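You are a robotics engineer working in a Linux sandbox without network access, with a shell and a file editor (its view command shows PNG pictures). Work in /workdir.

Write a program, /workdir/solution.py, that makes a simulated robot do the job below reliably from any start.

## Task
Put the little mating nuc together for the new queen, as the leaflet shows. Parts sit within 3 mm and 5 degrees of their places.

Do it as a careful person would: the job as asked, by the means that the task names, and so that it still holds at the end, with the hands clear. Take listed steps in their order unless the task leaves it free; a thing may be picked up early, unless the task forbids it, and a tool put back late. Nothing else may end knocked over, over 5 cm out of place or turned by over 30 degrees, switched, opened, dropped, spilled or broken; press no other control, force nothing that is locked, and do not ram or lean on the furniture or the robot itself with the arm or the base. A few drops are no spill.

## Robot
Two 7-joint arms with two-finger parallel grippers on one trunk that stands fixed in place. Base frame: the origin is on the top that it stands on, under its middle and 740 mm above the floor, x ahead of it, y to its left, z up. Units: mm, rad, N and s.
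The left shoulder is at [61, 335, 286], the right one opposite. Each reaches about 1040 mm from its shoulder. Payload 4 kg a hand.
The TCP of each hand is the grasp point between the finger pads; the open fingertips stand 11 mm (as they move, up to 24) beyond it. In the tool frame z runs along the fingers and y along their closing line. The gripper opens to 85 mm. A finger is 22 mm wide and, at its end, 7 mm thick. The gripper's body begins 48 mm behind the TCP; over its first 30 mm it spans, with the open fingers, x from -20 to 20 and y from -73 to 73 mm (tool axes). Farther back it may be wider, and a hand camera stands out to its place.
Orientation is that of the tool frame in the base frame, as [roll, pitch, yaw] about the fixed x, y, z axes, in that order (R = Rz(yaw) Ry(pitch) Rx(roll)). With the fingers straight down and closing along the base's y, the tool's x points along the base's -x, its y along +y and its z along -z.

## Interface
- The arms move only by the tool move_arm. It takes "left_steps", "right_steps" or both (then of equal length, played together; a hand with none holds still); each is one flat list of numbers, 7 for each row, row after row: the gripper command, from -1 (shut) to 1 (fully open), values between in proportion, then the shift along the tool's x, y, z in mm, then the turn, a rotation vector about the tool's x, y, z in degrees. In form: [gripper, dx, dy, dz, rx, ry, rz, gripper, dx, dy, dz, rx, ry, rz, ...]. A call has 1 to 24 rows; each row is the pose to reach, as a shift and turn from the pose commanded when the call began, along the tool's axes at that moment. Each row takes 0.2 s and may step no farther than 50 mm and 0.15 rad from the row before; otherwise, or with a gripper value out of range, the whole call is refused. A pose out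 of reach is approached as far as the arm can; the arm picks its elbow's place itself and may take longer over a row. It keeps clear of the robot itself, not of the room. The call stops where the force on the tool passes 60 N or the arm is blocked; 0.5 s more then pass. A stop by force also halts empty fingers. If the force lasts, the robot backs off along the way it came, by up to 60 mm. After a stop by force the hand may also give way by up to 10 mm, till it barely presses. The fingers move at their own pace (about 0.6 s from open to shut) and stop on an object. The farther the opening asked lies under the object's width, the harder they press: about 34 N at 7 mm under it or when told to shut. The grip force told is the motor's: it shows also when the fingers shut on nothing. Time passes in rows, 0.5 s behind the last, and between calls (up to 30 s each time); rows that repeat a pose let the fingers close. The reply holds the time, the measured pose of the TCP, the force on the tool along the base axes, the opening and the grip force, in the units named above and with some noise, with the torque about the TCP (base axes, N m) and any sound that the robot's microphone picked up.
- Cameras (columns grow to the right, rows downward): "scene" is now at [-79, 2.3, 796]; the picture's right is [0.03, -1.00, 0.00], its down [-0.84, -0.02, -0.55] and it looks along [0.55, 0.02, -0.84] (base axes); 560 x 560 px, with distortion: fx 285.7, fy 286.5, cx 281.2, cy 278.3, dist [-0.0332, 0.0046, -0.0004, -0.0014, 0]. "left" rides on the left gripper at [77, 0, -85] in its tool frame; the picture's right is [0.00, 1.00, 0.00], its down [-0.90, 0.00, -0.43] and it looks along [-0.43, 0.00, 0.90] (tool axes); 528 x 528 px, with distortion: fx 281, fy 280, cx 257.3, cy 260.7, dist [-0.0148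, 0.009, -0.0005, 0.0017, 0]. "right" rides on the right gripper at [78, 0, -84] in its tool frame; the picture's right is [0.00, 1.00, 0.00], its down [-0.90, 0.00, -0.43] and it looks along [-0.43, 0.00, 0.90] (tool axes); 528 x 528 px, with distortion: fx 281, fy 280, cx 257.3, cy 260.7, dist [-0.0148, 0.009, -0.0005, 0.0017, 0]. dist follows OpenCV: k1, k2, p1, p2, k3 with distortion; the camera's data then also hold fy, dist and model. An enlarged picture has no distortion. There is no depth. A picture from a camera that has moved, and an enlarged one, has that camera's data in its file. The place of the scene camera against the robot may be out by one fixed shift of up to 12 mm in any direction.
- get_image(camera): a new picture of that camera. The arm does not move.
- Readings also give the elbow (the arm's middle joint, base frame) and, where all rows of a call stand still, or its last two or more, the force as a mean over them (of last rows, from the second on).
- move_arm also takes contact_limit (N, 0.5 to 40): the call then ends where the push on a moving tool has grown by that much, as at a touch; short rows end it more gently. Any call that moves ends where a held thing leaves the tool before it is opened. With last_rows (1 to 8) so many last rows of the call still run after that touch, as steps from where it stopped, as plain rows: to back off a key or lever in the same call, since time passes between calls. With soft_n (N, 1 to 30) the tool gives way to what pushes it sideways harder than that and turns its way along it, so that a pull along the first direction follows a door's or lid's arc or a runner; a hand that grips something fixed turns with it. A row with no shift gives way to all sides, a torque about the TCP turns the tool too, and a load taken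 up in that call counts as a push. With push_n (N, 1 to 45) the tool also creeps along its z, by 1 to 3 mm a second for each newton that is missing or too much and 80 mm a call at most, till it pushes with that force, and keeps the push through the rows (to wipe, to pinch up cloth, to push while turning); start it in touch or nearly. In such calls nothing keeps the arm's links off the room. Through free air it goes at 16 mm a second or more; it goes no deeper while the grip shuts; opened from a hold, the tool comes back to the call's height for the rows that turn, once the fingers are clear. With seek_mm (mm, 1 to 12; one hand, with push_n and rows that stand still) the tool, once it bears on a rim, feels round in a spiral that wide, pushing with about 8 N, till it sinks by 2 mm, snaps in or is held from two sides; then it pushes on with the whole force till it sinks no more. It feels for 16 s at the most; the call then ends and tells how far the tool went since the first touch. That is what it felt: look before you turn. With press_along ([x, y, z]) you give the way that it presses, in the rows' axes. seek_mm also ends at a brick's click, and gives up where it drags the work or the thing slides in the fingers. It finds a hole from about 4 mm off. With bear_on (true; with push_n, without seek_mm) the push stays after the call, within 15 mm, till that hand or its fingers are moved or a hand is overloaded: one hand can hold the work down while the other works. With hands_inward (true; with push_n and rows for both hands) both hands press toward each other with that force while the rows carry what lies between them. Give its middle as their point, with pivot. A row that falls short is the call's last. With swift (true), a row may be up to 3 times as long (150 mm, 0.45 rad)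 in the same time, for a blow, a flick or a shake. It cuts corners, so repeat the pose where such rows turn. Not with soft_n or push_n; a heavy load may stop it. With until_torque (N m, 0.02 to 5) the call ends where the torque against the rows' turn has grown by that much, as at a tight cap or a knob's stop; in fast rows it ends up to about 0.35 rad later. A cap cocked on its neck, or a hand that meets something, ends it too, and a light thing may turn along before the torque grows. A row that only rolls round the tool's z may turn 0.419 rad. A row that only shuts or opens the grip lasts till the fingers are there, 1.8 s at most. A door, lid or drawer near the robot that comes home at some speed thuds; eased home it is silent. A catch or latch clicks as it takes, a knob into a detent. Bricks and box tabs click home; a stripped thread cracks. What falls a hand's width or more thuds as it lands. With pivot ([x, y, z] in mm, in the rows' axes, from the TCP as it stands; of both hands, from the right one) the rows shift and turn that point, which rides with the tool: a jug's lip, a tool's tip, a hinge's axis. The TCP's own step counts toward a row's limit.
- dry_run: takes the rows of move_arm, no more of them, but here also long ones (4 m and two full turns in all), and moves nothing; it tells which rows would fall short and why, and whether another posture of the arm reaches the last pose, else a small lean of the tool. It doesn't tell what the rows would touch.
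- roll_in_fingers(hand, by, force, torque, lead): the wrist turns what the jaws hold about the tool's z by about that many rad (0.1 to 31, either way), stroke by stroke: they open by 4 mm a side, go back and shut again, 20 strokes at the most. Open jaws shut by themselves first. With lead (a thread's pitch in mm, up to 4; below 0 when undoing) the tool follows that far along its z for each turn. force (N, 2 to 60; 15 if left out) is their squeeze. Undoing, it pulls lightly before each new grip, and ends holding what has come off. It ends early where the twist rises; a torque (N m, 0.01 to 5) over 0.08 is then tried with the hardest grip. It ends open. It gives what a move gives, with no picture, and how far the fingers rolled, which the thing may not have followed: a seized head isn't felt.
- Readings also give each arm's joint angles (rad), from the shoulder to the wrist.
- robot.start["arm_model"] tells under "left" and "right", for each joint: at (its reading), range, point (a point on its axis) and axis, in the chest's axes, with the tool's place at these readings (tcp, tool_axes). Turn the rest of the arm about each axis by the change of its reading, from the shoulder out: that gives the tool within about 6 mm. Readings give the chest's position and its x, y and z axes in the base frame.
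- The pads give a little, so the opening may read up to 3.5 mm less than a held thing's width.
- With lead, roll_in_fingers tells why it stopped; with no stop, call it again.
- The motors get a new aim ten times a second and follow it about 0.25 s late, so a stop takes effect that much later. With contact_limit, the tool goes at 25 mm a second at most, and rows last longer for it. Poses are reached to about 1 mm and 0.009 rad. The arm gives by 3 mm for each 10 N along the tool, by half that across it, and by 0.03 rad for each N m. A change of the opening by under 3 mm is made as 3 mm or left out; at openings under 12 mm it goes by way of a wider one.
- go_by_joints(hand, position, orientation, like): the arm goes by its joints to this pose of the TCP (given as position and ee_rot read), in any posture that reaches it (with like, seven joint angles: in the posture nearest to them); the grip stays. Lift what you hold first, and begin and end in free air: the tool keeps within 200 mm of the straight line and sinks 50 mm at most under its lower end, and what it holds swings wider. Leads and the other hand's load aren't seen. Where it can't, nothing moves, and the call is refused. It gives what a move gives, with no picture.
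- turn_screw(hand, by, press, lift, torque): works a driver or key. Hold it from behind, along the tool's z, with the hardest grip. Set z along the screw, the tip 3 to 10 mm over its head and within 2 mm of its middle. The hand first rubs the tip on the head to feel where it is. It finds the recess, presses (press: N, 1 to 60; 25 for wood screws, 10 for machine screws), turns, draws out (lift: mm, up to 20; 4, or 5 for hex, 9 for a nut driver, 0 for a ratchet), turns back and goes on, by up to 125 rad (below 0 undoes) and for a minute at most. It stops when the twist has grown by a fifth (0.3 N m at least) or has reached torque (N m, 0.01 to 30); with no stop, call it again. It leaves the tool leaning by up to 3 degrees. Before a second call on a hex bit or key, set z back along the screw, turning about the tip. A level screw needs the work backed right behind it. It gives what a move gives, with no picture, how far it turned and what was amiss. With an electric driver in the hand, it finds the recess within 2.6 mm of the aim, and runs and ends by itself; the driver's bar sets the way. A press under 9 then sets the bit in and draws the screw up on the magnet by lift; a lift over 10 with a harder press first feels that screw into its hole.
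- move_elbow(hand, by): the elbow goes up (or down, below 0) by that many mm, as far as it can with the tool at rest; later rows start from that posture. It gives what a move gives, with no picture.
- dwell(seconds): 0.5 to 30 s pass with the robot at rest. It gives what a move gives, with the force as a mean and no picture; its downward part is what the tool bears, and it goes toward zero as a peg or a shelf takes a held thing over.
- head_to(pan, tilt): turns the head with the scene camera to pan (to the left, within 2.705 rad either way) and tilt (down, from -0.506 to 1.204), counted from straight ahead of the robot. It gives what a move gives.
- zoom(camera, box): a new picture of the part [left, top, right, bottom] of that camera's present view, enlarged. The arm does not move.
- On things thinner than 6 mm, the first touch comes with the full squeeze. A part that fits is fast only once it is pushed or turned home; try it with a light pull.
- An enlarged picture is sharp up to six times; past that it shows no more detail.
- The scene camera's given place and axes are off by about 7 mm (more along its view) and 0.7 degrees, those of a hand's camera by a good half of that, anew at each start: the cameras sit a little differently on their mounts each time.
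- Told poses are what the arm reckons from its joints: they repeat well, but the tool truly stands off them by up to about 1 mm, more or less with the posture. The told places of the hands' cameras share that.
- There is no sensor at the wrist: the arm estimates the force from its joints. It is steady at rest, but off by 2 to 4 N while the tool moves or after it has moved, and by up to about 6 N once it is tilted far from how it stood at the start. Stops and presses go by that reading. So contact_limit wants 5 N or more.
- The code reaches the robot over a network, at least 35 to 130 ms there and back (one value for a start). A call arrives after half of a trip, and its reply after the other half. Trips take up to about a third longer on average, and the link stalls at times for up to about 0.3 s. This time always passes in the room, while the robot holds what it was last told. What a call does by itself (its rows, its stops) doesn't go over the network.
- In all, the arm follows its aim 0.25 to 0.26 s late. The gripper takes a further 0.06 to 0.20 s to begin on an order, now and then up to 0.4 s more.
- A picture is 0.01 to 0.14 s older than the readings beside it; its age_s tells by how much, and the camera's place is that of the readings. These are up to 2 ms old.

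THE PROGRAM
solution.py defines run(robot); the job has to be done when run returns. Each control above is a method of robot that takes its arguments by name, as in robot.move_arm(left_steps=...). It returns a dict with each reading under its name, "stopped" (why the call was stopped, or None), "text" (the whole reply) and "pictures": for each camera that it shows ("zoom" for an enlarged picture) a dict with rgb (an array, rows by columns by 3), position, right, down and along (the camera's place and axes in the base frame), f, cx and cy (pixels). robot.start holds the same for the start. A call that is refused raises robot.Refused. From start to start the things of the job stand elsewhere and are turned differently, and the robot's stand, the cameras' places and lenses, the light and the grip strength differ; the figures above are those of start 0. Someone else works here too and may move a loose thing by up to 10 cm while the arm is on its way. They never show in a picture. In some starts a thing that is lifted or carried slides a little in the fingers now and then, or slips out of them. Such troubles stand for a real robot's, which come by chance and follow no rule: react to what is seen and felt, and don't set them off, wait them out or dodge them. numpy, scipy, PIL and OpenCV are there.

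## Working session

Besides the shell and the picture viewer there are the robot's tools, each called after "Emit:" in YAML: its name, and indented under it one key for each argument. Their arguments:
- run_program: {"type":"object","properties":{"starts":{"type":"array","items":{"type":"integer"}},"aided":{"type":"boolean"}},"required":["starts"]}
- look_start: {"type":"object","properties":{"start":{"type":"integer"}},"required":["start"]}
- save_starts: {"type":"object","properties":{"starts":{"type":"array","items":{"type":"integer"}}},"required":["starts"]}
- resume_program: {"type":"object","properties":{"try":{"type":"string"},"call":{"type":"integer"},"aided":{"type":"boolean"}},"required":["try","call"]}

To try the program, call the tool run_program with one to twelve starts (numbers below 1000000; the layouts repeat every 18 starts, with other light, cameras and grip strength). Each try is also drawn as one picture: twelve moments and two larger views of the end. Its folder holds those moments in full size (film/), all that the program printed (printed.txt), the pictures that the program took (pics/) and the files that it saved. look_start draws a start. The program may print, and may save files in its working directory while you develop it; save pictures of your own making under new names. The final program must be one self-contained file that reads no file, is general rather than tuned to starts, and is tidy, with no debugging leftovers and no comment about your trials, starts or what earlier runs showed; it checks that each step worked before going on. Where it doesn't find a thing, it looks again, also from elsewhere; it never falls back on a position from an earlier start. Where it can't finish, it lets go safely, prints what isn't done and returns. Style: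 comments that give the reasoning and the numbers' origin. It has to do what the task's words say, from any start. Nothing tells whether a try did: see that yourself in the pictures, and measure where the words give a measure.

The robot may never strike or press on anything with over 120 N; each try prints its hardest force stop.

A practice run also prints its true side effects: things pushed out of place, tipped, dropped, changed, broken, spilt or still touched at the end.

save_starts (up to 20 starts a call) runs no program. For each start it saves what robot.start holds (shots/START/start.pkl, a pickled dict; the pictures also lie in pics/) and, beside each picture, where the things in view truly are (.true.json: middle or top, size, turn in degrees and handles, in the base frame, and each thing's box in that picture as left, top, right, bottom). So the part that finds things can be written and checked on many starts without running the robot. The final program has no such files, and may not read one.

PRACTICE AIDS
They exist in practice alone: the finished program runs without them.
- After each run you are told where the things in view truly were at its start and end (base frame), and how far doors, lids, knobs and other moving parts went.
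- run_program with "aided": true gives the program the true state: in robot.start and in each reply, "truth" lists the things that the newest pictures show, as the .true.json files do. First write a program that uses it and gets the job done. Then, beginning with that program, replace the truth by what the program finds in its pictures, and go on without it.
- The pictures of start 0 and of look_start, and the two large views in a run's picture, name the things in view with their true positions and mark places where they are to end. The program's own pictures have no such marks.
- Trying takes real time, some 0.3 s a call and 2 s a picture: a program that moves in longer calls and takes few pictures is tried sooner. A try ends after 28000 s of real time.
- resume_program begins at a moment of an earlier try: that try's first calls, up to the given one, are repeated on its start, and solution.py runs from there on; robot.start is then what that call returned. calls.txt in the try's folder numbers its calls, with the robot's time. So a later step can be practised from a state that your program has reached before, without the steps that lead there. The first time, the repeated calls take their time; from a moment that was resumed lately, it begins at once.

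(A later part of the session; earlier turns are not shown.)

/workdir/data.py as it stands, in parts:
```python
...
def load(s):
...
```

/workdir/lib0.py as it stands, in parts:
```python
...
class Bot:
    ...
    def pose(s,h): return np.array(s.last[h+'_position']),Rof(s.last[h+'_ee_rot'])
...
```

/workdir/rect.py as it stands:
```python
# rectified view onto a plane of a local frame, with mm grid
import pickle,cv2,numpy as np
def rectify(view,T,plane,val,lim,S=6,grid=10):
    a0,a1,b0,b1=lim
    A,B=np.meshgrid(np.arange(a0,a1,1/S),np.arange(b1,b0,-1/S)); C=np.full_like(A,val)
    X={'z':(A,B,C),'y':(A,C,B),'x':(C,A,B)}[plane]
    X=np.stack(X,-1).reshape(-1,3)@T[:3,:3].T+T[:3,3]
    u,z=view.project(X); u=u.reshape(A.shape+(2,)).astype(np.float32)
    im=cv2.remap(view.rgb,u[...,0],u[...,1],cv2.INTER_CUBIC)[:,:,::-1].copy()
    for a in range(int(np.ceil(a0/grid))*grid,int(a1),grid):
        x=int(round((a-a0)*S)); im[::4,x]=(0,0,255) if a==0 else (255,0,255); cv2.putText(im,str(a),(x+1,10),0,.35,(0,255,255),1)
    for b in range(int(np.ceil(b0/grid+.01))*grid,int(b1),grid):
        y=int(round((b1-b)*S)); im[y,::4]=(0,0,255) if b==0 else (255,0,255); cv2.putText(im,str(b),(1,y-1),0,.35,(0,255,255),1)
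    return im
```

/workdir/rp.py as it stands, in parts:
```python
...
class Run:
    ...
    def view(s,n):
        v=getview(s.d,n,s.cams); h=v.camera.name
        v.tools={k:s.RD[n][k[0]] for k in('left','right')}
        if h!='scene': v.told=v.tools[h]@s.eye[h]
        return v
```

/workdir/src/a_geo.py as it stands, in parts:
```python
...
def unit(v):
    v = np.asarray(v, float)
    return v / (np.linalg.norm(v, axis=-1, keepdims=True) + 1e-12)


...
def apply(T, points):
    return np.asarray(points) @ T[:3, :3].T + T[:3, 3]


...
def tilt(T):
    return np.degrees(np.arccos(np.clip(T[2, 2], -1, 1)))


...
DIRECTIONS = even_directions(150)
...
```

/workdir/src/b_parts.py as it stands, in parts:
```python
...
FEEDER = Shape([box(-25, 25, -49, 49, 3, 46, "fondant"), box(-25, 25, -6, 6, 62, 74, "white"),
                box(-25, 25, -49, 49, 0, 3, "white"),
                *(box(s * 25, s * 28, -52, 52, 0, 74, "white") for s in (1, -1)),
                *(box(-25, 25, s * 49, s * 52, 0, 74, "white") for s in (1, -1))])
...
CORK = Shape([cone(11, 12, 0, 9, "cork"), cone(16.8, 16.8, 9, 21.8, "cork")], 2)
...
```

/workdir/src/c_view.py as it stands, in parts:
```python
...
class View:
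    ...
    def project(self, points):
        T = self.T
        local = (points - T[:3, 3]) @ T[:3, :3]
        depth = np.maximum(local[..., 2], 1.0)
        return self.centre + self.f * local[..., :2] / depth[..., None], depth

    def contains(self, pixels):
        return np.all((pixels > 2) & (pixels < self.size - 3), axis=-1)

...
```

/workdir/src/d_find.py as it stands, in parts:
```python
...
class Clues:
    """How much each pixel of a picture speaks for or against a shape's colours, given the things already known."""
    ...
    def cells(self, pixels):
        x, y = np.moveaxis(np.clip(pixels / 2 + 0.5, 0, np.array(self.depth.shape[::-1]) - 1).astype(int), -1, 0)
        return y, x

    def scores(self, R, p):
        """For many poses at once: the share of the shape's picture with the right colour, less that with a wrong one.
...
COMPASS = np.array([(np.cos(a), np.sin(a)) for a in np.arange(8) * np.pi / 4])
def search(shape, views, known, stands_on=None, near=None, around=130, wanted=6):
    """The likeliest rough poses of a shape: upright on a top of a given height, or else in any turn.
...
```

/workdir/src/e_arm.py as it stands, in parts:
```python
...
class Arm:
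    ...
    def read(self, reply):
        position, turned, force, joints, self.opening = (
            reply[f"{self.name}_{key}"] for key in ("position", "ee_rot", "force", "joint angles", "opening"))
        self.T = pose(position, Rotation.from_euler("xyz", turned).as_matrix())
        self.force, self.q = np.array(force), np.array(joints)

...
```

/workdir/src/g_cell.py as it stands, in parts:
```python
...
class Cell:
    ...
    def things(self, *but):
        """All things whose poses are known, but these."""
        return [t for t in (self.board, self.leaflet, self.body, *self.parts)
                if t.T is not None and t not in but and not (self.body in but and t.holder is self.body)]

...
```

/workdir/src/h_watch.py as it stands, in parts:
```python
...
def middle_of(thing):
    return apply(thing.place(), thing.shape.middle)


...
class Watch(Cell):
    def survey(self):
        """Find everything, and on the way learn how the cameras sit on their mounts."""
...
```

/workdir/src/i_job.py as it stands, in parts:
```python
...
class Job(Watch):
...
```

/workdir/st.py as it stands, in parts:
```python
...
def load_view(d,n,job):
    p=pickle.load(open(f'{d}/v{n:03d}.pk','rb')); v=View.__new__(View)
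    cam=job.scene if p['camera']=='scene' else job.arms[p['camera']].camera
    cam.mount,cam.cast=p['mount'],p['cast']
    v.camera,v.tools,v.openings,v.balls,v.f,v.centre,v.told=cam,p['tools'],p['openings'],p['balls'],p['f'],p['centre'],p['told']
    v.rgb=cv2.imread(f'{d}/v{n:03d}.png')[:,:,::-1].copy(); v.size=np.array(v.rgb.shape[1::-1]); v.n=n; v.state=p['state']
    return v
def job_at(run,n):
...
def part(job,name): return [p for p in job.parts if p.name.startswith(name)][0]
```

View /workdir/m.png

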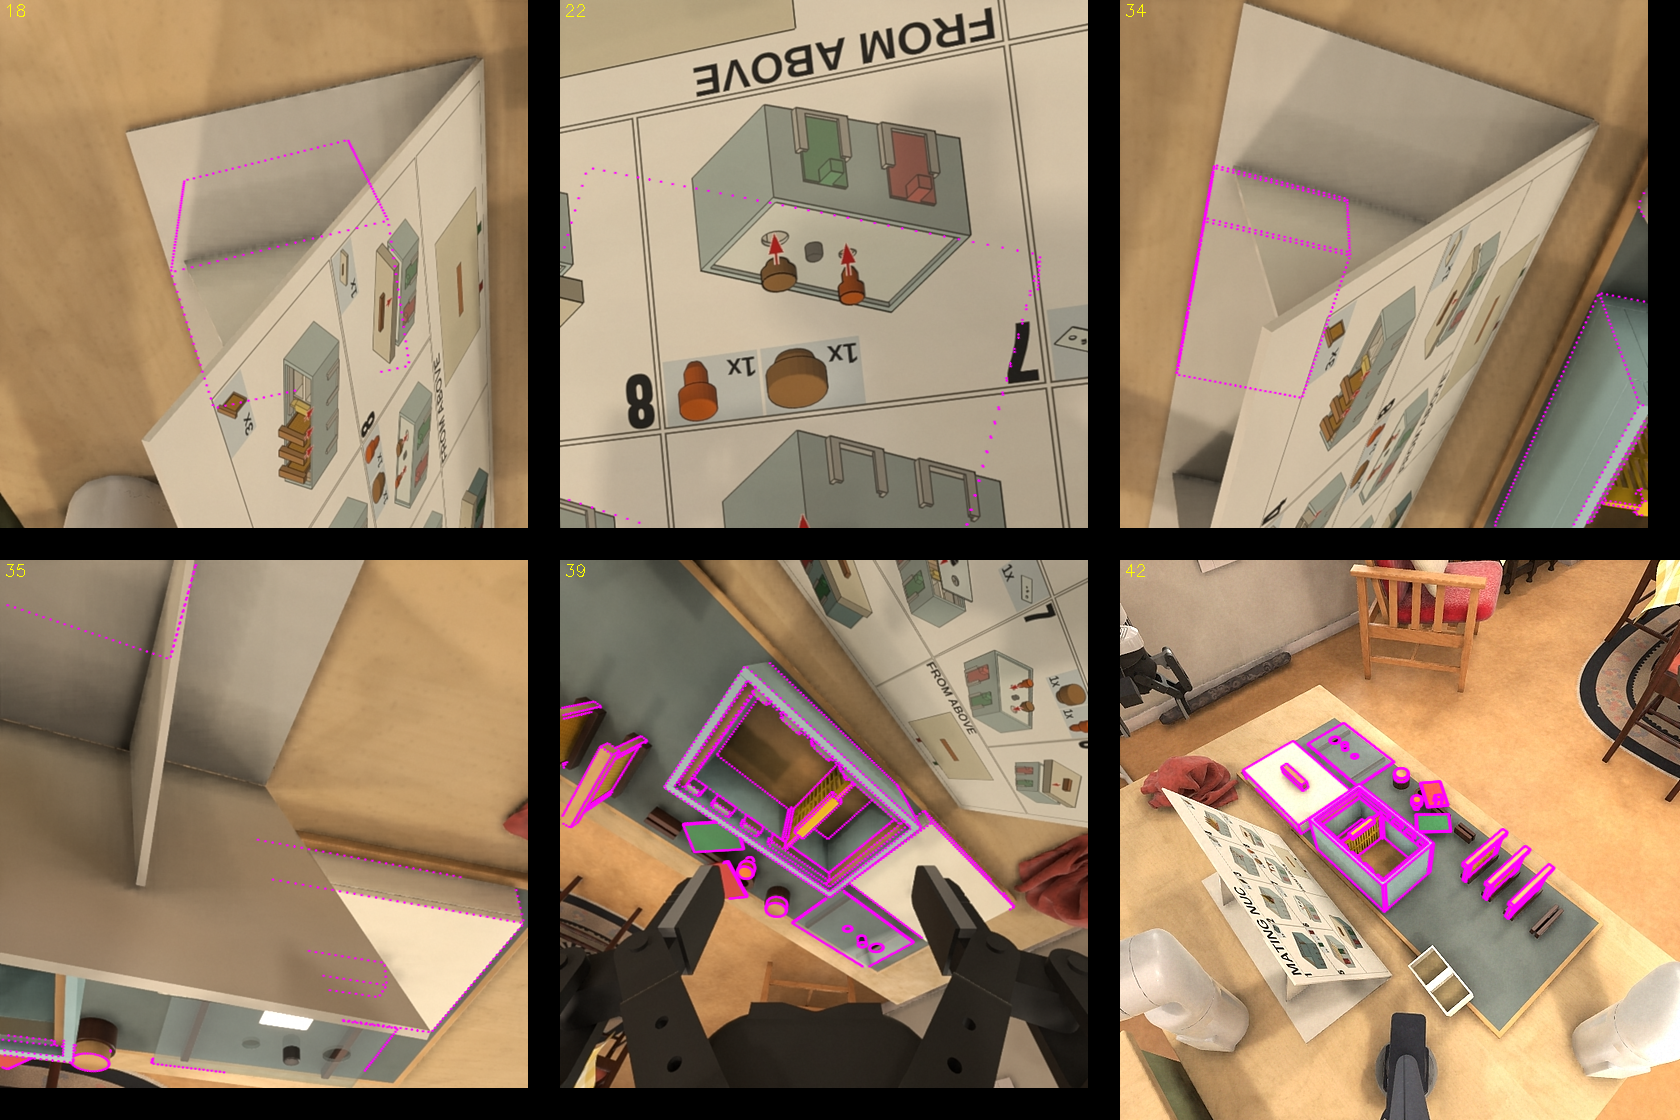

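```bash
cd /workdir; export OMP_NUM_THREADS=1 OPENBLAS_NUM_THREADS=1; python ov.py 025_start103 sv 2 3 4 6 7 8; sed -n 1,40p runs/025_start103/log.txt | grep -v "^#.* t" | cut -c1-180; cat st.py
```

```text
#7 view 1 scene survey<get_bearings
   best board/leaflet survey<get_bearings 0.12 0.09 (482.9 13.3 -0.4|0.0 0.1 45.4)
#8 view 2 scene survey<get_bearings
   best board/leaflet survey<get_bearings 0.51 0.51 0.47 0.39 0.37 0.31 0.23 0.21 0.21 0.18 0.18 0.17 0.17 0.16 0.16 0.15 0.12 (261.6 224.3 0.3|-0.1 -0.0 41.2)
#10 view 3 left survey<get_bearings
#12 view 4 left survey<get_bearings
#15 view 5 left survey<get_bearings
#20 view 6 right survey<get_bearings
#22 view 7 right survey<get_bearings
#24 view 8 right survey<get_bearings
   best board/leaflet survey<get_bearings 0.14 0.09 (478.8 36.8 0.5|0.0 -0.2 46.0)
   best nuc body survey<get_bearings 0.56 0.56 0.45 (415.3 91.0 11.0|0.2 0.0 47.6)
   best board/leaflet survey<get_bearings 0.14 0.13 0.12 0.08 0.08 0.07 0.07 0.06 0.05 0.05 0.05 0.03 0.03 0.02 0.02 (478.8 36.9 0.8|0.1 -0.2 46.1)
   best board/leaflet survey<get_bearings 0.19 0.11 0.10 0.09 0.09 0.08 0.08 0.05 0.05 0.04 0.04 0.03 0.03 0.03 0.03 (477.0 38.6 -0.4|0.1 -0.0 46.1)
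   best board/leaflet survey<get_bearings 0.26 0.26 0.20 0.20 0.14 0.12 0.12 0.10 0.10 (264.6 235.9 0.5|0.0 0.0 37.6)
   best queen excluder spot<survey<get_bearings 0.31 (288.2 -265.9 8.1|-0.4 2.1 46.2)
   best comb frame spot<survey<get_bearings 0.47 (410.3 -140.2 9.1|-0.2 0.1 46.2)
   best comb frame spot<survey<get_bearings 0.44 (370.3 -181.8 9.3|-0.5 -0.3 46.4)
   best comb frame spot<survey<get_bearings 0.45 (329.9 -223.2 9.1|-0.5 -0.3 46.3)
   best vent slide spot<survey<get_bearings 0.00 0.00 (545.3 -55.6 8.7|-0.3 -0.3 -134.0)
   best entrance slide spot<survey<get_bearings 0.00 0.00 (494.5 -109.8 8.3|0.2 0.2 -133.8)
   best crown board spot<survey<get_bearings 0.74 0.58 (731.1 175.8 19.2|0.4 0.1 46.1)
   best cork spot<survey<get_bearings 0.57 (645.1 40.7 21.7|0.6 0.1 46.1)
   best cell plug spot<survey<get_bearings 0.00 (598.3 -8.9 10.8|0.2 -0.1 46.1)
   best roof spot<survey<get_bearings 0.56 0.56 0.19 0.04 0.03 0.03 (611.7 291.1 9.2|0.2 -0.1 -134.0)
   best feeder spot<survey<get_bearings 0.60 0.04 0.01 0.00 0.00 0.00 (415.2 366.4 156.8|-89.6 1.1 42.0)
   best vent slide spot<survey<get_bearings 0.72 0.72 0.72 0.72 0.55 0.37 0.01 0.01 (512.0 -74.7 30.4|89.2 -0.5 -175.1)
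   best entrance slide spot<survey<get_bearings 0.48 0.48 0.47 0.20 0.16 0.00 0.00 0.00 (629.9 -29.7 31.2|-89.8 -5.8 104.3)
   best cell plug spot<survey<get_bearings 0.56 0.56 0.56 0.55 0.55 0.36 0.01 (567.9 0.8 9.2|-0.4 2.3 169.0)
from dev import *
class Rob:
    class Refused(Exception): pass
def load_view(d,n,job):
    p=pickle.load(open(f'{d}/v{n:03d}.pk','rb')); v=View.__new__(View)
    cam=job.scene if p['camera']=='scene' else job.arms[p['camera']].camera
    cam.mount,cam.cast=p['mount'],p['cast']
    v.camera,v.tools,v.openings,v.balls,v.f,v.centre,v.told=cam,p['tools'],p['openings'],p['balls'],p['f'],p['centre'],p['told']
    v.rgb=cv2.imread(f'{d}/v{n:03d}.png')[:,:,::-1].copy(); v.size=np.array(v.rgb.shape[1::-1]); v.n=n; v.state=p['state']
    return v
def job_at(run,n):
    d='/workdir/runs/'+run; r=Rob(); r.start=pickle.load(open('/workdir/shots/%d/start.pkl'%(int(run.split('start')[1])%18),'rb'))
    job=Job(r); job.d=d
    for name,(m,c) in pickle.load(open(d+'/survey.pk','rb'))[1].items():
        cam=job.scene if name=='scene' else job.arms[name].camera; cam.mount,cam.cast=m,c
    v=load_view(d,n,job); f=f'{d}/s{n:03d}.pk'; state=pickle.load(open(f,'rb')) if os.path.exists(f) else v.state
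    for t,(T,h) in zip((job.board,job.leaflet,job.body,*job.parts),state):
        t.T,t.holder=T,job.body if h=='body' else h
        if t is not job.board and t is not job.leaflet and t.held: t.grip=min(t.grips,key=lambda g:apart(g.T,inv(T))+angle(g.T,inv(T))); t.anchor=T
    for h,a in job.arms.items():
        a.T=v.tools[h]; a.opening=v.openings[h]; a.asked=0 if job.load(a) else a.opening
        c=a.follow(a.home[1],rows_between(a.home[0],a.T)) or a.follow(a.home[1],rows_between(a.home[0],a.T,True)); a.q=c[-1] if c else a.home[1]
        if not c: print('no q for',h)
    return job,v
def part(job,name): return [p for p in job.parts if p.name.startswith(name)][0]
```

View /workdir/m.png

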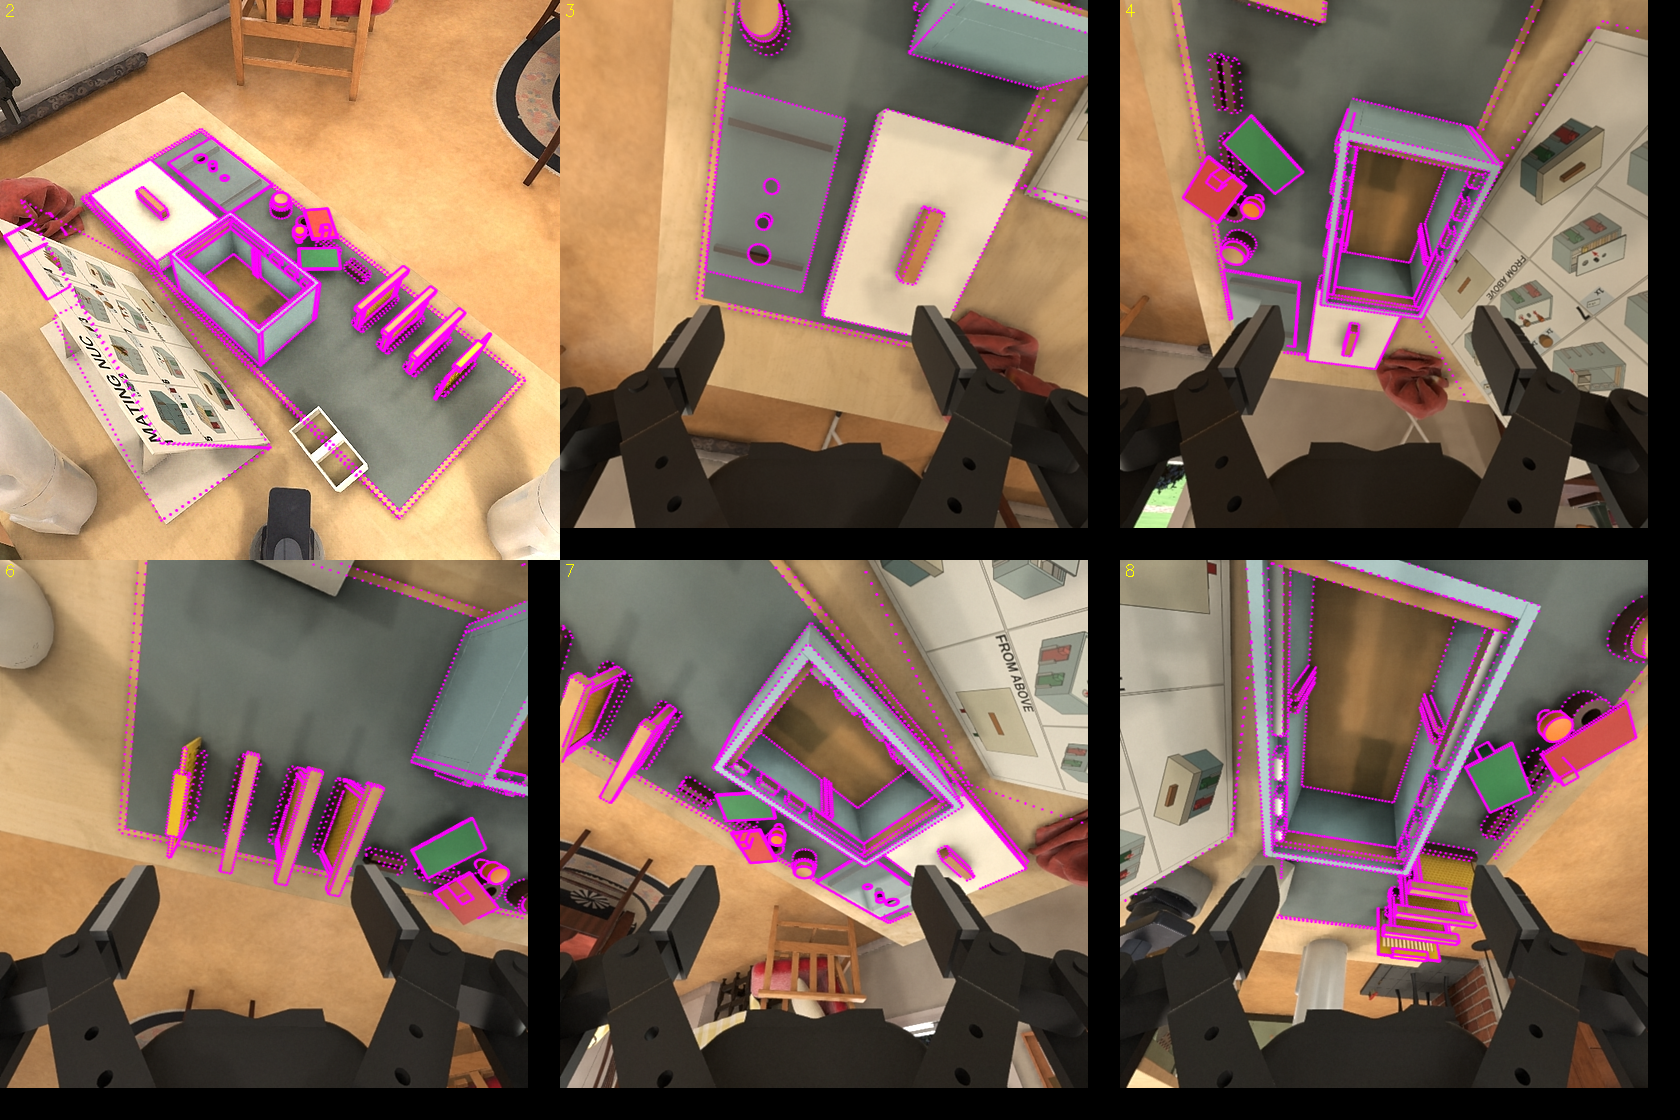

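```bash
cd /workdir; export OMP_NUM_THREADS=1 OPENBLAS_NUM_THREADS=1; cat rs2.py; python - <<'E'
import json,glob
for s in range(18):
    f=glob.glob(f'shots/{s}/pics/*scene*.true.json')[0]
    d=json.load(open(f))
    if s==13: print(json.dumps(d)[:1500])
E
for r in runs/024* runs/025*; do echo -n "$r "; grep "best board/leaflet" $r/log.txt | tail -2 | sed 's/.*get_bearings \(....\).*(\(.*\)|.* \(.*\))/\1 \2 \3 ;/' | tr '\n' ' '; echo; done
```

```text
# replay surveys and compare with what the stored run found
from st import *
def replay(run):
    d='/workdir/runs/'+run; r=Rob(); r.start=pickle.load(open('/workdir/shots/%d/start.pkl'%(int(run.split('start')[1])%18),'rb'))
    job=Job(r); n=[0]; job.vs=[]
    job.play=job.park=job.go_and_see=lambda *a,**k:None
    def look(arm,*a):
        n[0]+=1; cam=arm.camera if arm else job.scene; m,c=cam.mount,cam.cast
        v=load_view(d,n[0],job); cam.mount,cam.cast=m,c; job.vs.append(v); return v
    job.look=look; job.survey(); return job,pickle.load(open(d+'/survey.pk','rb'))[0]
for run in sys.argv[1:]:
    t=time.process_time(); job,old=replay(run); L=[job.board,job.leaflet,job.body,*job.parts]
    print(run,' '.join(('--' if T is None else 'LOST') if a.T is None else 'NEW' if T is None else '%.0f'%np.linalg.norm(middle_of(a)-apply(T,a.shape.middle)) for a,(T,_) in zip(L,old)),'%.0fs'%(time.process_time()-t),flush=True)
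{"time_s": 0.0, "things": [{"name": "nuc body", "centre": [419.0, 88.0, 63.0], "size": [216.0, 144.0, 107.0], "yaw": 48.0, "tilt": 0, "foot_top_z": [9.0, 116.0], "box": [214, 219, 296, 301]}, {"name": "queen excluder", "centre": [289.0, -264.0, 52.0], "size": [12.0, 106.0, 85.0], "yaw": 46.0, "tilt": 2, "foot_top_z": [9.0, 94.0], "box": [358, 280, 386, 317]}, {"name": "fondant feeder", "centre": [146.0, -56.0, 44.0], "size": [56.0, 104.0, 74.0], "yaw": -50.0, "tilt": 15, "foot_top_z": [-1.0, 89.0], "box": [280, 322, 323, 367]}, {"name": "comb frame", "centre": [409.0, -139.0, 48.0], "size": [12.0, 120.0, 78.0], "yaw": 46.0, "tilt": 0, "foot_top_z": [9.0, 87.0], "box": [314, 247, 342, 281]}, {"name": "comb frame", "centre": [369.0, -181.0, 48.0], "size": [12.0, 120.0, 78.0], "yaw": 46.0, "tilt": 0, "foot_top_z": [9.0, 87.0], "box": [329, 257, 357, 292]}, {"name": "comb frame", "centre": [329.0, -223.0, 48.0], "size": [12.0, 120.0, 78.0], "yaw": 46.0, "tilt": 0, "foot_top_z": [9.0, 87.0], "box": [343, 268, 372, 303]}, {"name": "entrance slide", "centre": [594.0, -38.0, 21.0], "size": [48.0, 24.0, 74.0], "yaw": 104.0, "tilt": 89, "foot_top_z": [7.0, 35.0], "box": [286, 216, 304, 233]}, {"name": "vent slide", "centre": [509.0, -38.0, 21.0], "size": [48.0, 24.0, 74.0], "yaw": -175.0, "tilt": 89, "foot_top_z": [8.0, 33.0], "box": [284, 237, 307, 249]}, {"name": "crown board", "centre": [731.0, 176.0, 28.0], "size": [200.0, 120.0, 17.0], "yaw": 46.0, "tilt": 0, "foot_top_z": [19.0, 
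runs/024_start84 0.18 469.5 104.0 -0.3 91.2 ; 0.58 169.6 57.6 1.8 90.9 ; 
runs/024_start85 0.15 477.7 38.6 -0.2 46.0 ; 0.62 256.2 245.0 1.3 41.7 ; 
runs/024_start86 0.21 462.3 106.5 -0.1 91.3 ; 0.63 177.5 23.7 1.8 90.5 ; 
runs/024_start87 0.19 470.3 24.8 -1.2 45.0 ; 0.71 283.1 284.9 1.5 37.7 ; 
runs/024_start88 0.18 465.1 99.3 -1.0 90.0 ; 0.63 168.8 -2.7 1.3 93.8 ; 
runs/024_start89 0.20 465.0 -0.2 -0.4 90.1 ; 0.63 157.4 -35.9 1.8 89.7 ; 
runs/024_start90 0.19 470.9 24.8 -0.6 45.0 ; 0.62 278.5 273.3 1.5 37.5 ; 
runs/024_start91 0.19 470.4 24.8 -1.4 45.0 ; 0.15 328.8 251.3 -0.5 45.2 ; 
runs/024_start92 0.19 470.4 23.8 -1.1 45.1 ; 0.63 232.6 255.2 1.6 43.5 ; 
runs/024_start93 0.15 399.6 -24.8 -0.5 135.0 ; 0.68 195.6 -228.6 1.7 135.5 ; 
runs/024_start94 0.25 474.4 43.4 -0.8 45.3 ; 0.65 221.6 231.6 1.2 50.6 ; 
runs/024_start95 0.20 470.7 24.5 -1.0 45.0 ; 0.71 266.1 280.8 1.2 52.2 ; 
runs/025_start100 0.17 469.7 24.2 -0.8 44.9 ; 0.62 279.1 245.8 1.8 44.6 ; 
runs/025_start101 0.21 470.8 24.9 -0.3 45.0 ; 0.67 291.9 302.9 1.4 51.7 ; 
runs/025_start103 0.19 477.0 38.6 -0.4 46.1 ; 0.26 264.6 235.9 0.5 37.6 ; 
runs/025_start104 0.20 462.5 106.3 -0.3 91.2 ; 0.61 178.0 24.2 1.2 90.3 ; 
runs/025_start105 0.15 470.7 24.4 -0.6 44.9 ; 0.63 284.3 284.6 1.5 37.6 ; 
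runs/025_start106 0.21 465.6 100.3 -0.2 90.1 ; 0.42 164.5 -2.3 -0.4 94.1 ; 
runs/025_start107 0.17 465.7 0.5 -0.6 90.2 ; 0.59 158.6 -35.3 1.0 89.7 ; 
runs/025_start109 0.17 470.3 25.4 -0.9 45.2 ; 0.62 304.4 273.3 1.9 46.5 ; 
runs/025_start96 0.20 484.4 22.7 -0.9 47.3 ; 0.65 216.0 205.0 1.0 39.5 ; 
runs/025_start97 0.21 465.3 -0.1 -0.4 90.0 ; 0.60 162.8 -47.4 0.5 87.8 ; 
runs/025_start98 0.22 470.4 24.3 -0.4 45.0 ; 0.66 196.0 210.2 1.9 37.5 ; 
runs/025_start99 0.22 465.7 99.8 -0.7 90.1 ; 0.59 178.2 18.3 1.3 86.4 ; 
```

```bash
cd /workdir; export OMP_NUM_THREADS=1 OPENBLAS_NUM_THREADS=1; cat > q24.py <<'E'
from st import *
job,v=job_at('025_start103',42)
views=[load_view(job.d,n,job) for n in range(36,43)]
f=part(job,'feeder'); f.T=None
T=pose((152.6,-62.4,8.1),Rotation.from_euler('xyz',(1.7,-15,-50.3),degrees=True).as_matrix())
known=job.things(f)
clues=[Clues(v,FEEDER,known) for v in views]
print('true',np.round([c.scores(T[None,:3,:3],T[None,:3,3])[0] for c in clues],2))
for k in range(3):
    for P in search(FEEDER,views,known):
        print(np.round(P[:3,3]),round(tilt(P)),np.round([c.scores(P[None,:3,:3],P[None,:3,3])[0] for c in clues],2))
    print()
ims=[]
for c in clues:
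    g=np.dstack([c.gain[0],c.gain[1],c.gain[1]*0]); ims.append(np.hstack([cv2.resize(c.view.rgb[:,:,::-1],(264,264)),cv2.resize((g*255).astype(np.uint8),(264,264))]))
ims.append(ims[0]*0)
cv2.imwrite('m.png',np.vstack([np.hstack(ims[i:i+2]) for i in range(0,8,2)]))
print(clues[0].colours)
E
python q24.py
```

```text
true [0.   0.24 0.   0.   0.   0.   0.13]
[991. 481.  98.] 15 [0.   0.   0.   0.   0.   0.27 0.29]
[948. 552. 128.] 90 [0.   0.   0.   0.   0.   0.26 0.3 ]
[953. 523.  83.] 13 [0.   0.   0.   0.   0.   0.34 0.22]
[971. 519. 123.] 80 [0.   0.   0.   0.   0.   0.24 0.29]
[861. 579. 139.] 62 [0.   0.   0.   0.   0.   0.18 0.35]
[894. 602. 111.] 67 [0.   0.   0.   0.   0.   0.19 0.33]

[978. 478.  85.] 8 [0.   0.   0.   0.   0.   0.31 0.28]
[937. 530.  89.] 3 [0.   0.   0.   0.   0.   0.29 0.27]
[961. 509.  89.] 7 [0.   0.   0.   0.   0.   0.31 0.26]
[1024.  582.   75.] 89 [0.   0.   0.   0.   0.   0.24 0.32]
[950. 560. 123.] 88 [0.   0.   0.   0.   0.   0.27 0.29]
[1001.  476.  110.] 93 [0.   0.   0.   0.   0.   0.32 0.22]

[965. 526.  80.] 8 [0.   0.   0.   0.   0.   0.31 0.28]
[925. 499.  93.] 10 [0.   0.   0.   0.   0.   0.33 0.24]
[981. 561. 100.] 81 [0.   0.   0.   0.   0.   0.24 0.29]
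[971. 551.  99.] 81 [0.   0.   0.   0.   0.   0.32 0.21]
[944. 503. 171.] 138 [0.   0.   0.   0.   0.   0.25 0.28]
[976. 510. 131.] 98 [0.   0.   0.   0.   0.   0.28 0.25]

[3 9]
```

View /workdir/m.png

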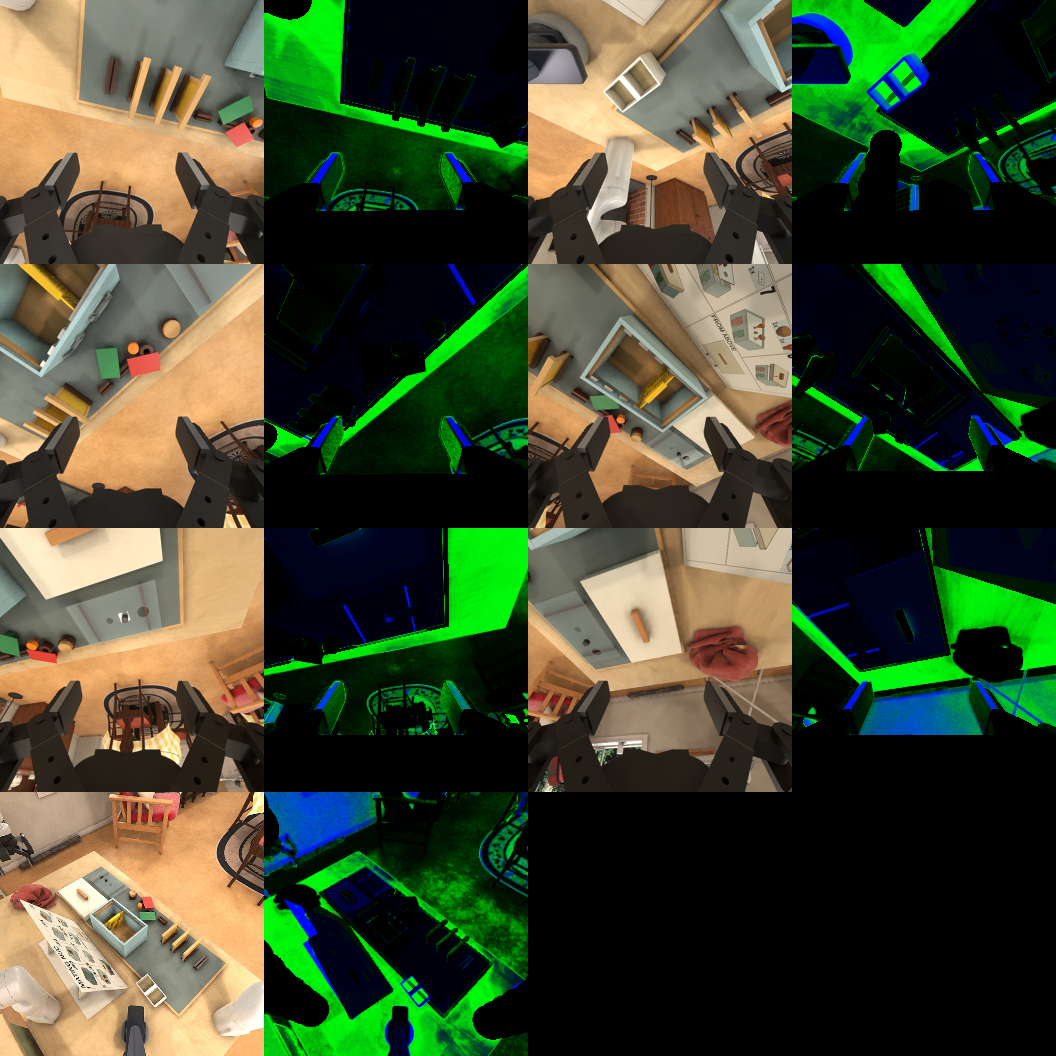

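```bash
cd /workdir; head -c 1500 q20.py; echo ------; head -c 1500 q21.py; echo ------; head -c 1200 q22.py; echo -----; cat dev.py | head -30; ls runs | wc -l; grep -c "spot<find" runs/02*/log.txt | awk -F: '{s+=$2} END {print s}'
```

```text
from st import *
job,v=job_at('023_start83',101); p=part(job,'cork'); views=[v,load_view(job.d,102,job)]
near=apply(job.body.T,(63,0,149))
for k in range(6):
    t=time.time(); r=job.spot(p,views,near); print(['%.2f'%s for s,_ in r[:3]],middle_of(p).round(),'%.1f'%(time.time()-t))
------
src=open('rs2.py').read().split('for run in sys.argv')[0]; exec(src)
tr={'023_start83':(293,302),'023_start76':(223,230),'023_start82':(281,246)}
for run in ['023_start83']*3+['023_start76','023_start82']:
    job,old=replay(run); print(run,(middle_of(job.leaflet)[:2]-tr[run]).round(),'%.0f'%heading(job.leaflet.T),(apply(old[1][0],LEAFLET.middle)[:2]-tr[run]).round(),'%.0f'%heading(old[1][0]),flush=True)
------
src=open('rs2.py').read().split('for run in sys.argv')[0]; exec(src)
import dev
g=Job.survey.__globals__; old_best=g['best_of']
def bo(thing,poses,views,*a,**k):
    r=old_best(thing,poses,views,*a,**k)
    if thing.shape is LEAFLET: print([('%.3f'%s,(apply(T,LEAFLET.middle)[:2]-(293,302)).round().tolist()) for s,T in r[:8]])
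    return r
g['best_of']=bo
job,old=replay('023_start83')
montage([overlay(v,[job.leaflet],job.things(),1.0) for v in (job.vs[1],job.vs[2],job.vs[3],job.vs[4],job.vs[6],job.vs[7])],3)
-----
import glob,pickle,json,sys,os,time
exec(''.join(open(f).read() for f in sorted(glob.glob('/workdir/src/*.py'))))
from rect import rectify
def truth(s):
    seen={}
    for c in ['scene','left','right']:
        for t in json.load(open(f'/workdir/shots/{s%18}/pics/000_{c}.true.json'))['things']:
            seen[(t['name'],tuple(t['centre']))]=t
    return list(seen.values())
def oldview(path,cam,mounts):
    return View(pickle.load(open(path+'.pkl','rb')),mounts[cam])
def overlay(v,things,others=(),scale=1):
    im=cv2.resize(v.rgb[:,:,::-1],None,fx=scale,fy=scale,interpolation=cv2.INTER_CUBIC)
    for t in things:
        n=v.outline(t,[o for o in (*things,*others) if o is not t])
        u=v.project(apply(t.place(v.tools),t.shape.edges['points'][n]))[0]
        for x,y in (u+.5)*scale-.5: cv2.circle(im,(int(x*16),int(y*16)),10,(255,0,255),-1,cv2.LINE_AA,4)
    return im
def montage(ims,n,name='/workdir/m.png'):
    h=max(i.shape[0] for i in ims); w=max(i.shape[1] for i in ims)
    ims=[cv2.copyMakeBorder(i,0,h-i.shape[0],0,w-i.shape[1],cv2.BORDER_CONSTANT) for i in ims]
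    while len(ims)%n: ims.append(np.zeros_like(ims[0]))
    cv2.imwrite(name,np.vstack([np.hstack(ims[i:i+n]) for i in range(0,len(ims),n)]))
def fmt(T): return '(%.1f %.1f %.1f | %.2f %.2f %.2f)'%(*T[:3,3],*Rotation.from_matrix(T[:3,:3]).as_euler('xyz',degrees=True))
np.set_printoptions(precision=2,suppress=True,linewidth=160)
def tools_of(r):
    return {h:pose(r[h+'_position'],Rotation.from_euler('xyz',r[h+'_ee_rot']).as_matrix()) for h in ('left','right')},{h:r[h+'_opening'] for h in ('left','right')}
def pk2(path,mounts):
    pic,cam,r=pickle.load(open(path+'.pk2','rb'))
    v=View(pic,mounts[cam])
108
84
```

```bash
cd /workdir; export OMP_NUM_THREADS=1 OPENBLAS_NUM_THREADS=1; cat > mkcases.py <<'E'
import re,glob,pickle
cases=[]
for f in sorted(glob.glob('runs/02*/log.txt')+glob.glob('runs/01[7-9]*/log.txt')):
    L=open(f).read().split('\n'); run=f.split('/')[1]; views=[]
    for i,l in enumerate(L):
        m=re.match(r'#\d+ view (\d+) \w+ (\S+)',l)
        if m:
            if m[2].startswith('find') or m[2].startswith('survey'): views.append(int(m[1]))
            else: views=[]
        m=re.match(r'   best (.*) spot<(find|survey)\S* ([\d. ]+)\(',l)
        if m and m[1]!='nuc body':
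            name=m[1]; sv=m[2]=='survey'
            if sv and len(m[3].split())<4: continue
            tr=None
            for k in L[i+1:]:
                if 'make_room' in k and 'feel_to' in k: break
                t=re.match(r'   track %s [\d.]+ d[\d.]+ \((.*?)\)'%name,k)
                if t: tr=t[1]
                if re.match(r'   track %s .*slid'%name,k): 
                    if tr: cases.append((run,name,[3,4,5,6,7,8,2] if sv else views,sv,[float(x) for x in re.split(r'[ |]',tr)]))
                    break
            if not sv: views=[]
pickle.dump(cases,open('cases.pk','wb'))
from collections import Counter
print(Counter((c[1],c[3],len(c[2])) for c in cases))
E
python mkcases.py
```

```text
Counter({('feeder', True, 7): 35, ('roof', True, 7): 27, ('entrance slide', True, 7): 26, ('vent slide', True, 7): 22, ('cell plug', True, 7): 18, ('comb frame', False, 2): 17, ('queen excluder', False, 2): 8, ('feeder', False, 7): 7, ('comb frame', False, 7): 6, ('feeder', False, 2): 5, ('cell plug', False, 7): 5, ('entrance slide', False, 2): 4, ('cell plug', False, 2): 3, ('vent slide', False, 2): 3, ('roof', False, 2): 3, ('crown board', False, 2): 2, ('vent slide', False, 7): 2, ('entrance slide', False, 7): 2, ('queen excluder', False, 7): 1, ('cork', False, 2): 1})
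```

```bash
cd /workdir; export OMP_NUM_THREADS=1 OPENBLAS_NUM_THREADS=1; cat > evs.py <<'E'
# evs.py VARIANT K N : regression of the colour search on stored cases
from st import *
import dev,st
G=Job.survey.__globals__
var=sys.argv[1]
if var!='src': exec(open('var_%s.py'%var).read(),G)
cases=pickle.load(open('cases.pk','rb')); k,n=map(int,sys.argv[2:4]); out={}
import io,contextlib
for i,(run,name,ns,sv,tr) in enumerate(cases):
    if i%n!=k: continue
    with contextlib.redirect_stdout(io.StringIO()): job,v=job_at(run,ns[-1] if not sv else 8)
    views=[load_view(job.d,m,job) for m in ns]
    T=pose(tr[:3],Rotation.from_euler('xyz',tr[3:],degrees=True).as_matrix())
    sh=part(job,name).shape; mid=apply(T,sh.middle)
    if sv:
        state,m=pickle.load(open(job.d+'/survey.pk','rb'))
        for c,(a,b) in m.items():
            cam=job.scene if c=='scene' else job.arms[c].camera; cam.mount,cam.cast=a,b
        for t,(P,h) in zip((job.board,job.leaflet,job.body,*job.parts),state): t.T,t.holder=P,None
        p=part(job,name); known=[t for t in job.things(p) if t.shape.radius>sh.radius or t.shape is CORK]
    else:
        known=[t for t in job.things() if not (t.shape is sh and not t.held and np.linalg.norm(middle_of(t)-mid)<30)]
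    near=None if len(ns)>2 else mid+np.random.default_rng(i).normal(0,40,3)
    poses=G['search'](sh,views,known,near=near)[:6]
    d=[np.linalg.norm(apply(P,sh.middle)-mid) for P in poses]
    out[i]=next((r for r,x in enumerate(d) if x<0.45*sh.radius+4),9)
pickle.dump(out,open('evs_%s_%d.pk'%(var,k),'wb'))
E
cat > evr.py <<'E'
import pickle,sys,glob
from collections import defaultdict
cases=pickle.load(open('cases.pk','rb')); R=[]
for v in sys.argv[1:]:
    r={}
    for f in glob.glob('evs_%s_*.pk'%v): r.update(pickle.load(open(f,'rb')))
    R.append(r)
g=defaultdict(list)
for i,c in enumerate(cases): g[c[1],c[3],len(c[2])].append(i)
for key in sorted(g): print(key,'  '.join(''.join(str(r.get(i,'?')) for i in g[key]) for r in R))
print([(sum(x==0 for x in r.values()),sum(x<9 for x in r.values()),len(r)) for r in R])
E
cat > var_a.py <<'E'
def _scores(self, R, p):
    view, (points, _, shares) = self.view, self.shape.spots
    eye = view.T[:3, 3]
    way = np.einsum("nij,ni->nj", R, eye - p) - self.shape.middle
    world = points @ R.transpose(0, 2, 1) + p[:, None]
    pixels = view.project(world)[0]
    y, x = self.cells(pixels)
    open_ = view.contains(pixels) & (np.linalg.norm(world - eye, axis=2) < self.depth[y, x] + 8)
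    weight = shares[np.argmax(way @ DIRECTIONS.T, 1)] * open_
    rim = view.project(self.shape.hull @ R.transpose(0, 2, 1) + p[:, None])[0]
    rim = rim[np.arange(len(p))[:, None], np.argmax(rim @ COMPASS.T, 1)]
    around = np.concatenate([rim, (rim + np.roll(rim, 1, 1)) / 2], 1)
    margin = 2 + 6 * view.f / np.linalg.norm(way, axis=1)  # 6 mm, and 2 pixels for the blur
    around += unit(around - around.mean(1, keepdims=True)) * margin[:, None, None]
    beyond = self.gain[(slice(None), *self.cells(around))].mean(2).T[:, self.layer]
    return np.sum(weight * (np.maximum(self.gain[self.layer, y, x] - beyond, 0) - self.loss[self.layer, y, x]), 1)
Clues.scores=_scores
E
time (python evs.py src 0 1 & python evs.py a 0 1; wait); python evr.py src a
```

```text
('cell plug', False, 2) 190  090
('cell plug', False, 7) 00000  00000
('cell plug', True, 7) 099000000010000101  299000010010011003
('comb frame', False, 2) 09030000000000000  09090000000000000
('comb frame', False, 7) 090000  090000
('cork', False, 2) 0  0
('crown board', False, 2) 00  00
('entrance slide', False, 2) 0009  0009
('entrance slide', False, 7) 92  90
('entrance slide', True, 7) 00020000900020010000000000  01000000900000010000000000
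('feeder', False, 2) 30045  00000
('feeder', False, 7) 0999990  0099990
('feeder', True, 7) 00900000000000000000000009000000000  00900000000000000000000009000000000
('queen excluder', False, 2) 00000000  00000000
('queen excluder', False, 7) 0  0
('roof', False, 2) 000  000
('roof', True, 7) 000000000000000000000000000  000000000000000000000000000
('vent slide', False, 2) 000  000
('vent slide', False, 7) 00  00
('vent slide', True, 7) 0000000000000010000000  0000000000100000000000
[(169, 182, 197), (173, 182, 197)]
real	4m49.009s
user	9m9.087s
sys	0m14.049s
```

```bash
cd /workdir; export OMP_NUM_THREADS=1 OPENBLAS_NUM_THREADS=1; python - <<'E'
import pickle,glob
cases=pickle.load(open('cases.pk','rb')); r=pickle.load(open('evs_a_0.pk','rb'))
for i,c in enumerate(cases):
    if r[i]>1: print(i,r[i],c)
E
cat > q25.py <<'E'
from st import *
G=Job.survey.__globals__
if sys.argv[1]!='src': exec(open('var_%s.py'%sys.argv[1]).read(),G)
cases=pickle.load(open('cases.pk','rb'))
for i in map(int,sys.argv[2:]):
    run,name,ns,sv,tr=cases[i]
    job,v=job_at(run,ns[-1] if not sv else 8)
    views=[load_view(job.d,m,job) for m in ns]
    T=pose(tr[:3],Rotation.from_euler('xyz',tr[3:],degrees=True).as_matrix())
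    sh=part(job,name).shape; mid=apply(T,sh.middle)
    if sv:
        state,m=pickle.load(open(job.d+'/survey.pk','rb'))
        for c,(a,b) in m.items():
            cam=job.scene if c=='scene' else job.arms[c].camera; cam.mount,cam.cast=a,b
        for t,(P,h) in zip((job.board,job.leaflet,job.body,*job.parts),state): t.T,t.holder=P,None
        p=part(job,name); known=[t for t in job.things(p) if t.shape.radius>sh.radius or t.shape is CORK]
    else:
        known=[t for t in job.things() if not (t.shape is sh and not t.held and np.linalg.norm(middle_of(t)-mid)<30)]
    near=None if len(ns)>2 else mid+np.random.default_rng(i).normal(0,40,3)
    clues=[Clues(v,sh,known) for v in views]
    print(i,run,name,'true',np.round(T[:3,3]),round(tilt(T)),np.round([c.scores(T[None,:3,:3],T[None,:3,3])[0] for c in clues],2))
    for P in search(sh,views,known,near=near)[:4]:
        print('    ',np.round(P[:3,3]),round(tilt(P)),np.round([c.scores(P[None,:3,:3],P[None,:3,3])[0] for c in clues],2))
E
```

```text
3 9 ('019_start67', 'comb frame', [47, 48], False, [384.1, 3.6, 93.8, 40.8, -4.7, -134.9])
9 9 ('019_start68', 'comb frame', [43, 44], False, [539.8, -68.5, 22.4, -0.0, -23.6, -88.7])
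11 9 ('019_start69', 'feeder', [3, 4, 5, 6, 7, 8, 2], True, [157.4, -153.3, 8.7, -0.0, 0.2, -144.7])
21 9 ('019_start70', 'comb frame', [56, 57, 58, 59, 60, 61, 62], False, [461.0, 19.7, 61.6, 79.0, 28.1, -167.0])
36 2 ('023_start78', 'cell plug', [3, 4, 5, 6, 7, 8, 2], True, [545.1, -46.3, 9.7, 0.2, -0.9, -4.6])
47 9 ('023_start80', 'cell plug', [3, 4, 5, 6, 7, 8, 2], True, [574.2, 19.9, 14.8, 72.3, 0.0, -11.7])
56 9 ('023_start81', 'cell plug', [3, 4, 5, 6, 7, 8, 2], True, [519.2, 166.4, 14.7, 71.7, 0.0, -150.5])
62 9 ('023_start81', 'entrance slide', [146, 147, 148, 149, 150, 151, 152], False, [404.1, -209.8, 10.6, -90.2, -0.5, 80.6])
70 9 ('023_start82', 'cell plug', [103, 104], False, [511.2, 17.3, 21.5, 91.7, -0.1, 27.4])
89 9 ('024_start86', 'entrance slide', [3, 4, 5, 6, 7, 8, 2], True, [659.0, -94.2, 0.8, 62.1, -0.2, -137.1])
91 9 ('024_start86', 'entrance slide', [64, 65], False, [659.0, -94.2, 0.8, 62.1, -0.2, -137.1])
141 9 ('025_start103', 'feeder', [3, 4, 5, 6, 7, 8, 2], True, [152.6, -62.3, 8.1, 1.6, -15.0, -50.2])
148 9 ('025_start103', 'feeder', [36, 37, 38, 39, 40, 41, 42], False, [152.6, -62.3, 8.1, 1.6, -15.0, -50.2])
149 9 ('025_start103', 'feeder', [43, 44, 45, 46, 47, 48, 49], False, [152.6, -62.3, 8.1, 1.6, -15.0, -50.2])
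150 9 ('025_start103', 'feeder', [50, 51, 52, 53, 54, 55, 56], False, [152.6, -62.3, 8.1, 1.6, -15.0, -50.2])
151 9 ('025_start103', 'feeder', [57, 58, 59, 60, 61, 62, 63], False, [152.6, -62.3, 8.1, 1.6, -15.0, -50.2])
196 3 ('025_start99', 'cell plug', [3, 4, 5, 6, 7, 8, 2], True, [519.4, 167.8, 8.8, 1.1, 0.6, 75.5])
```

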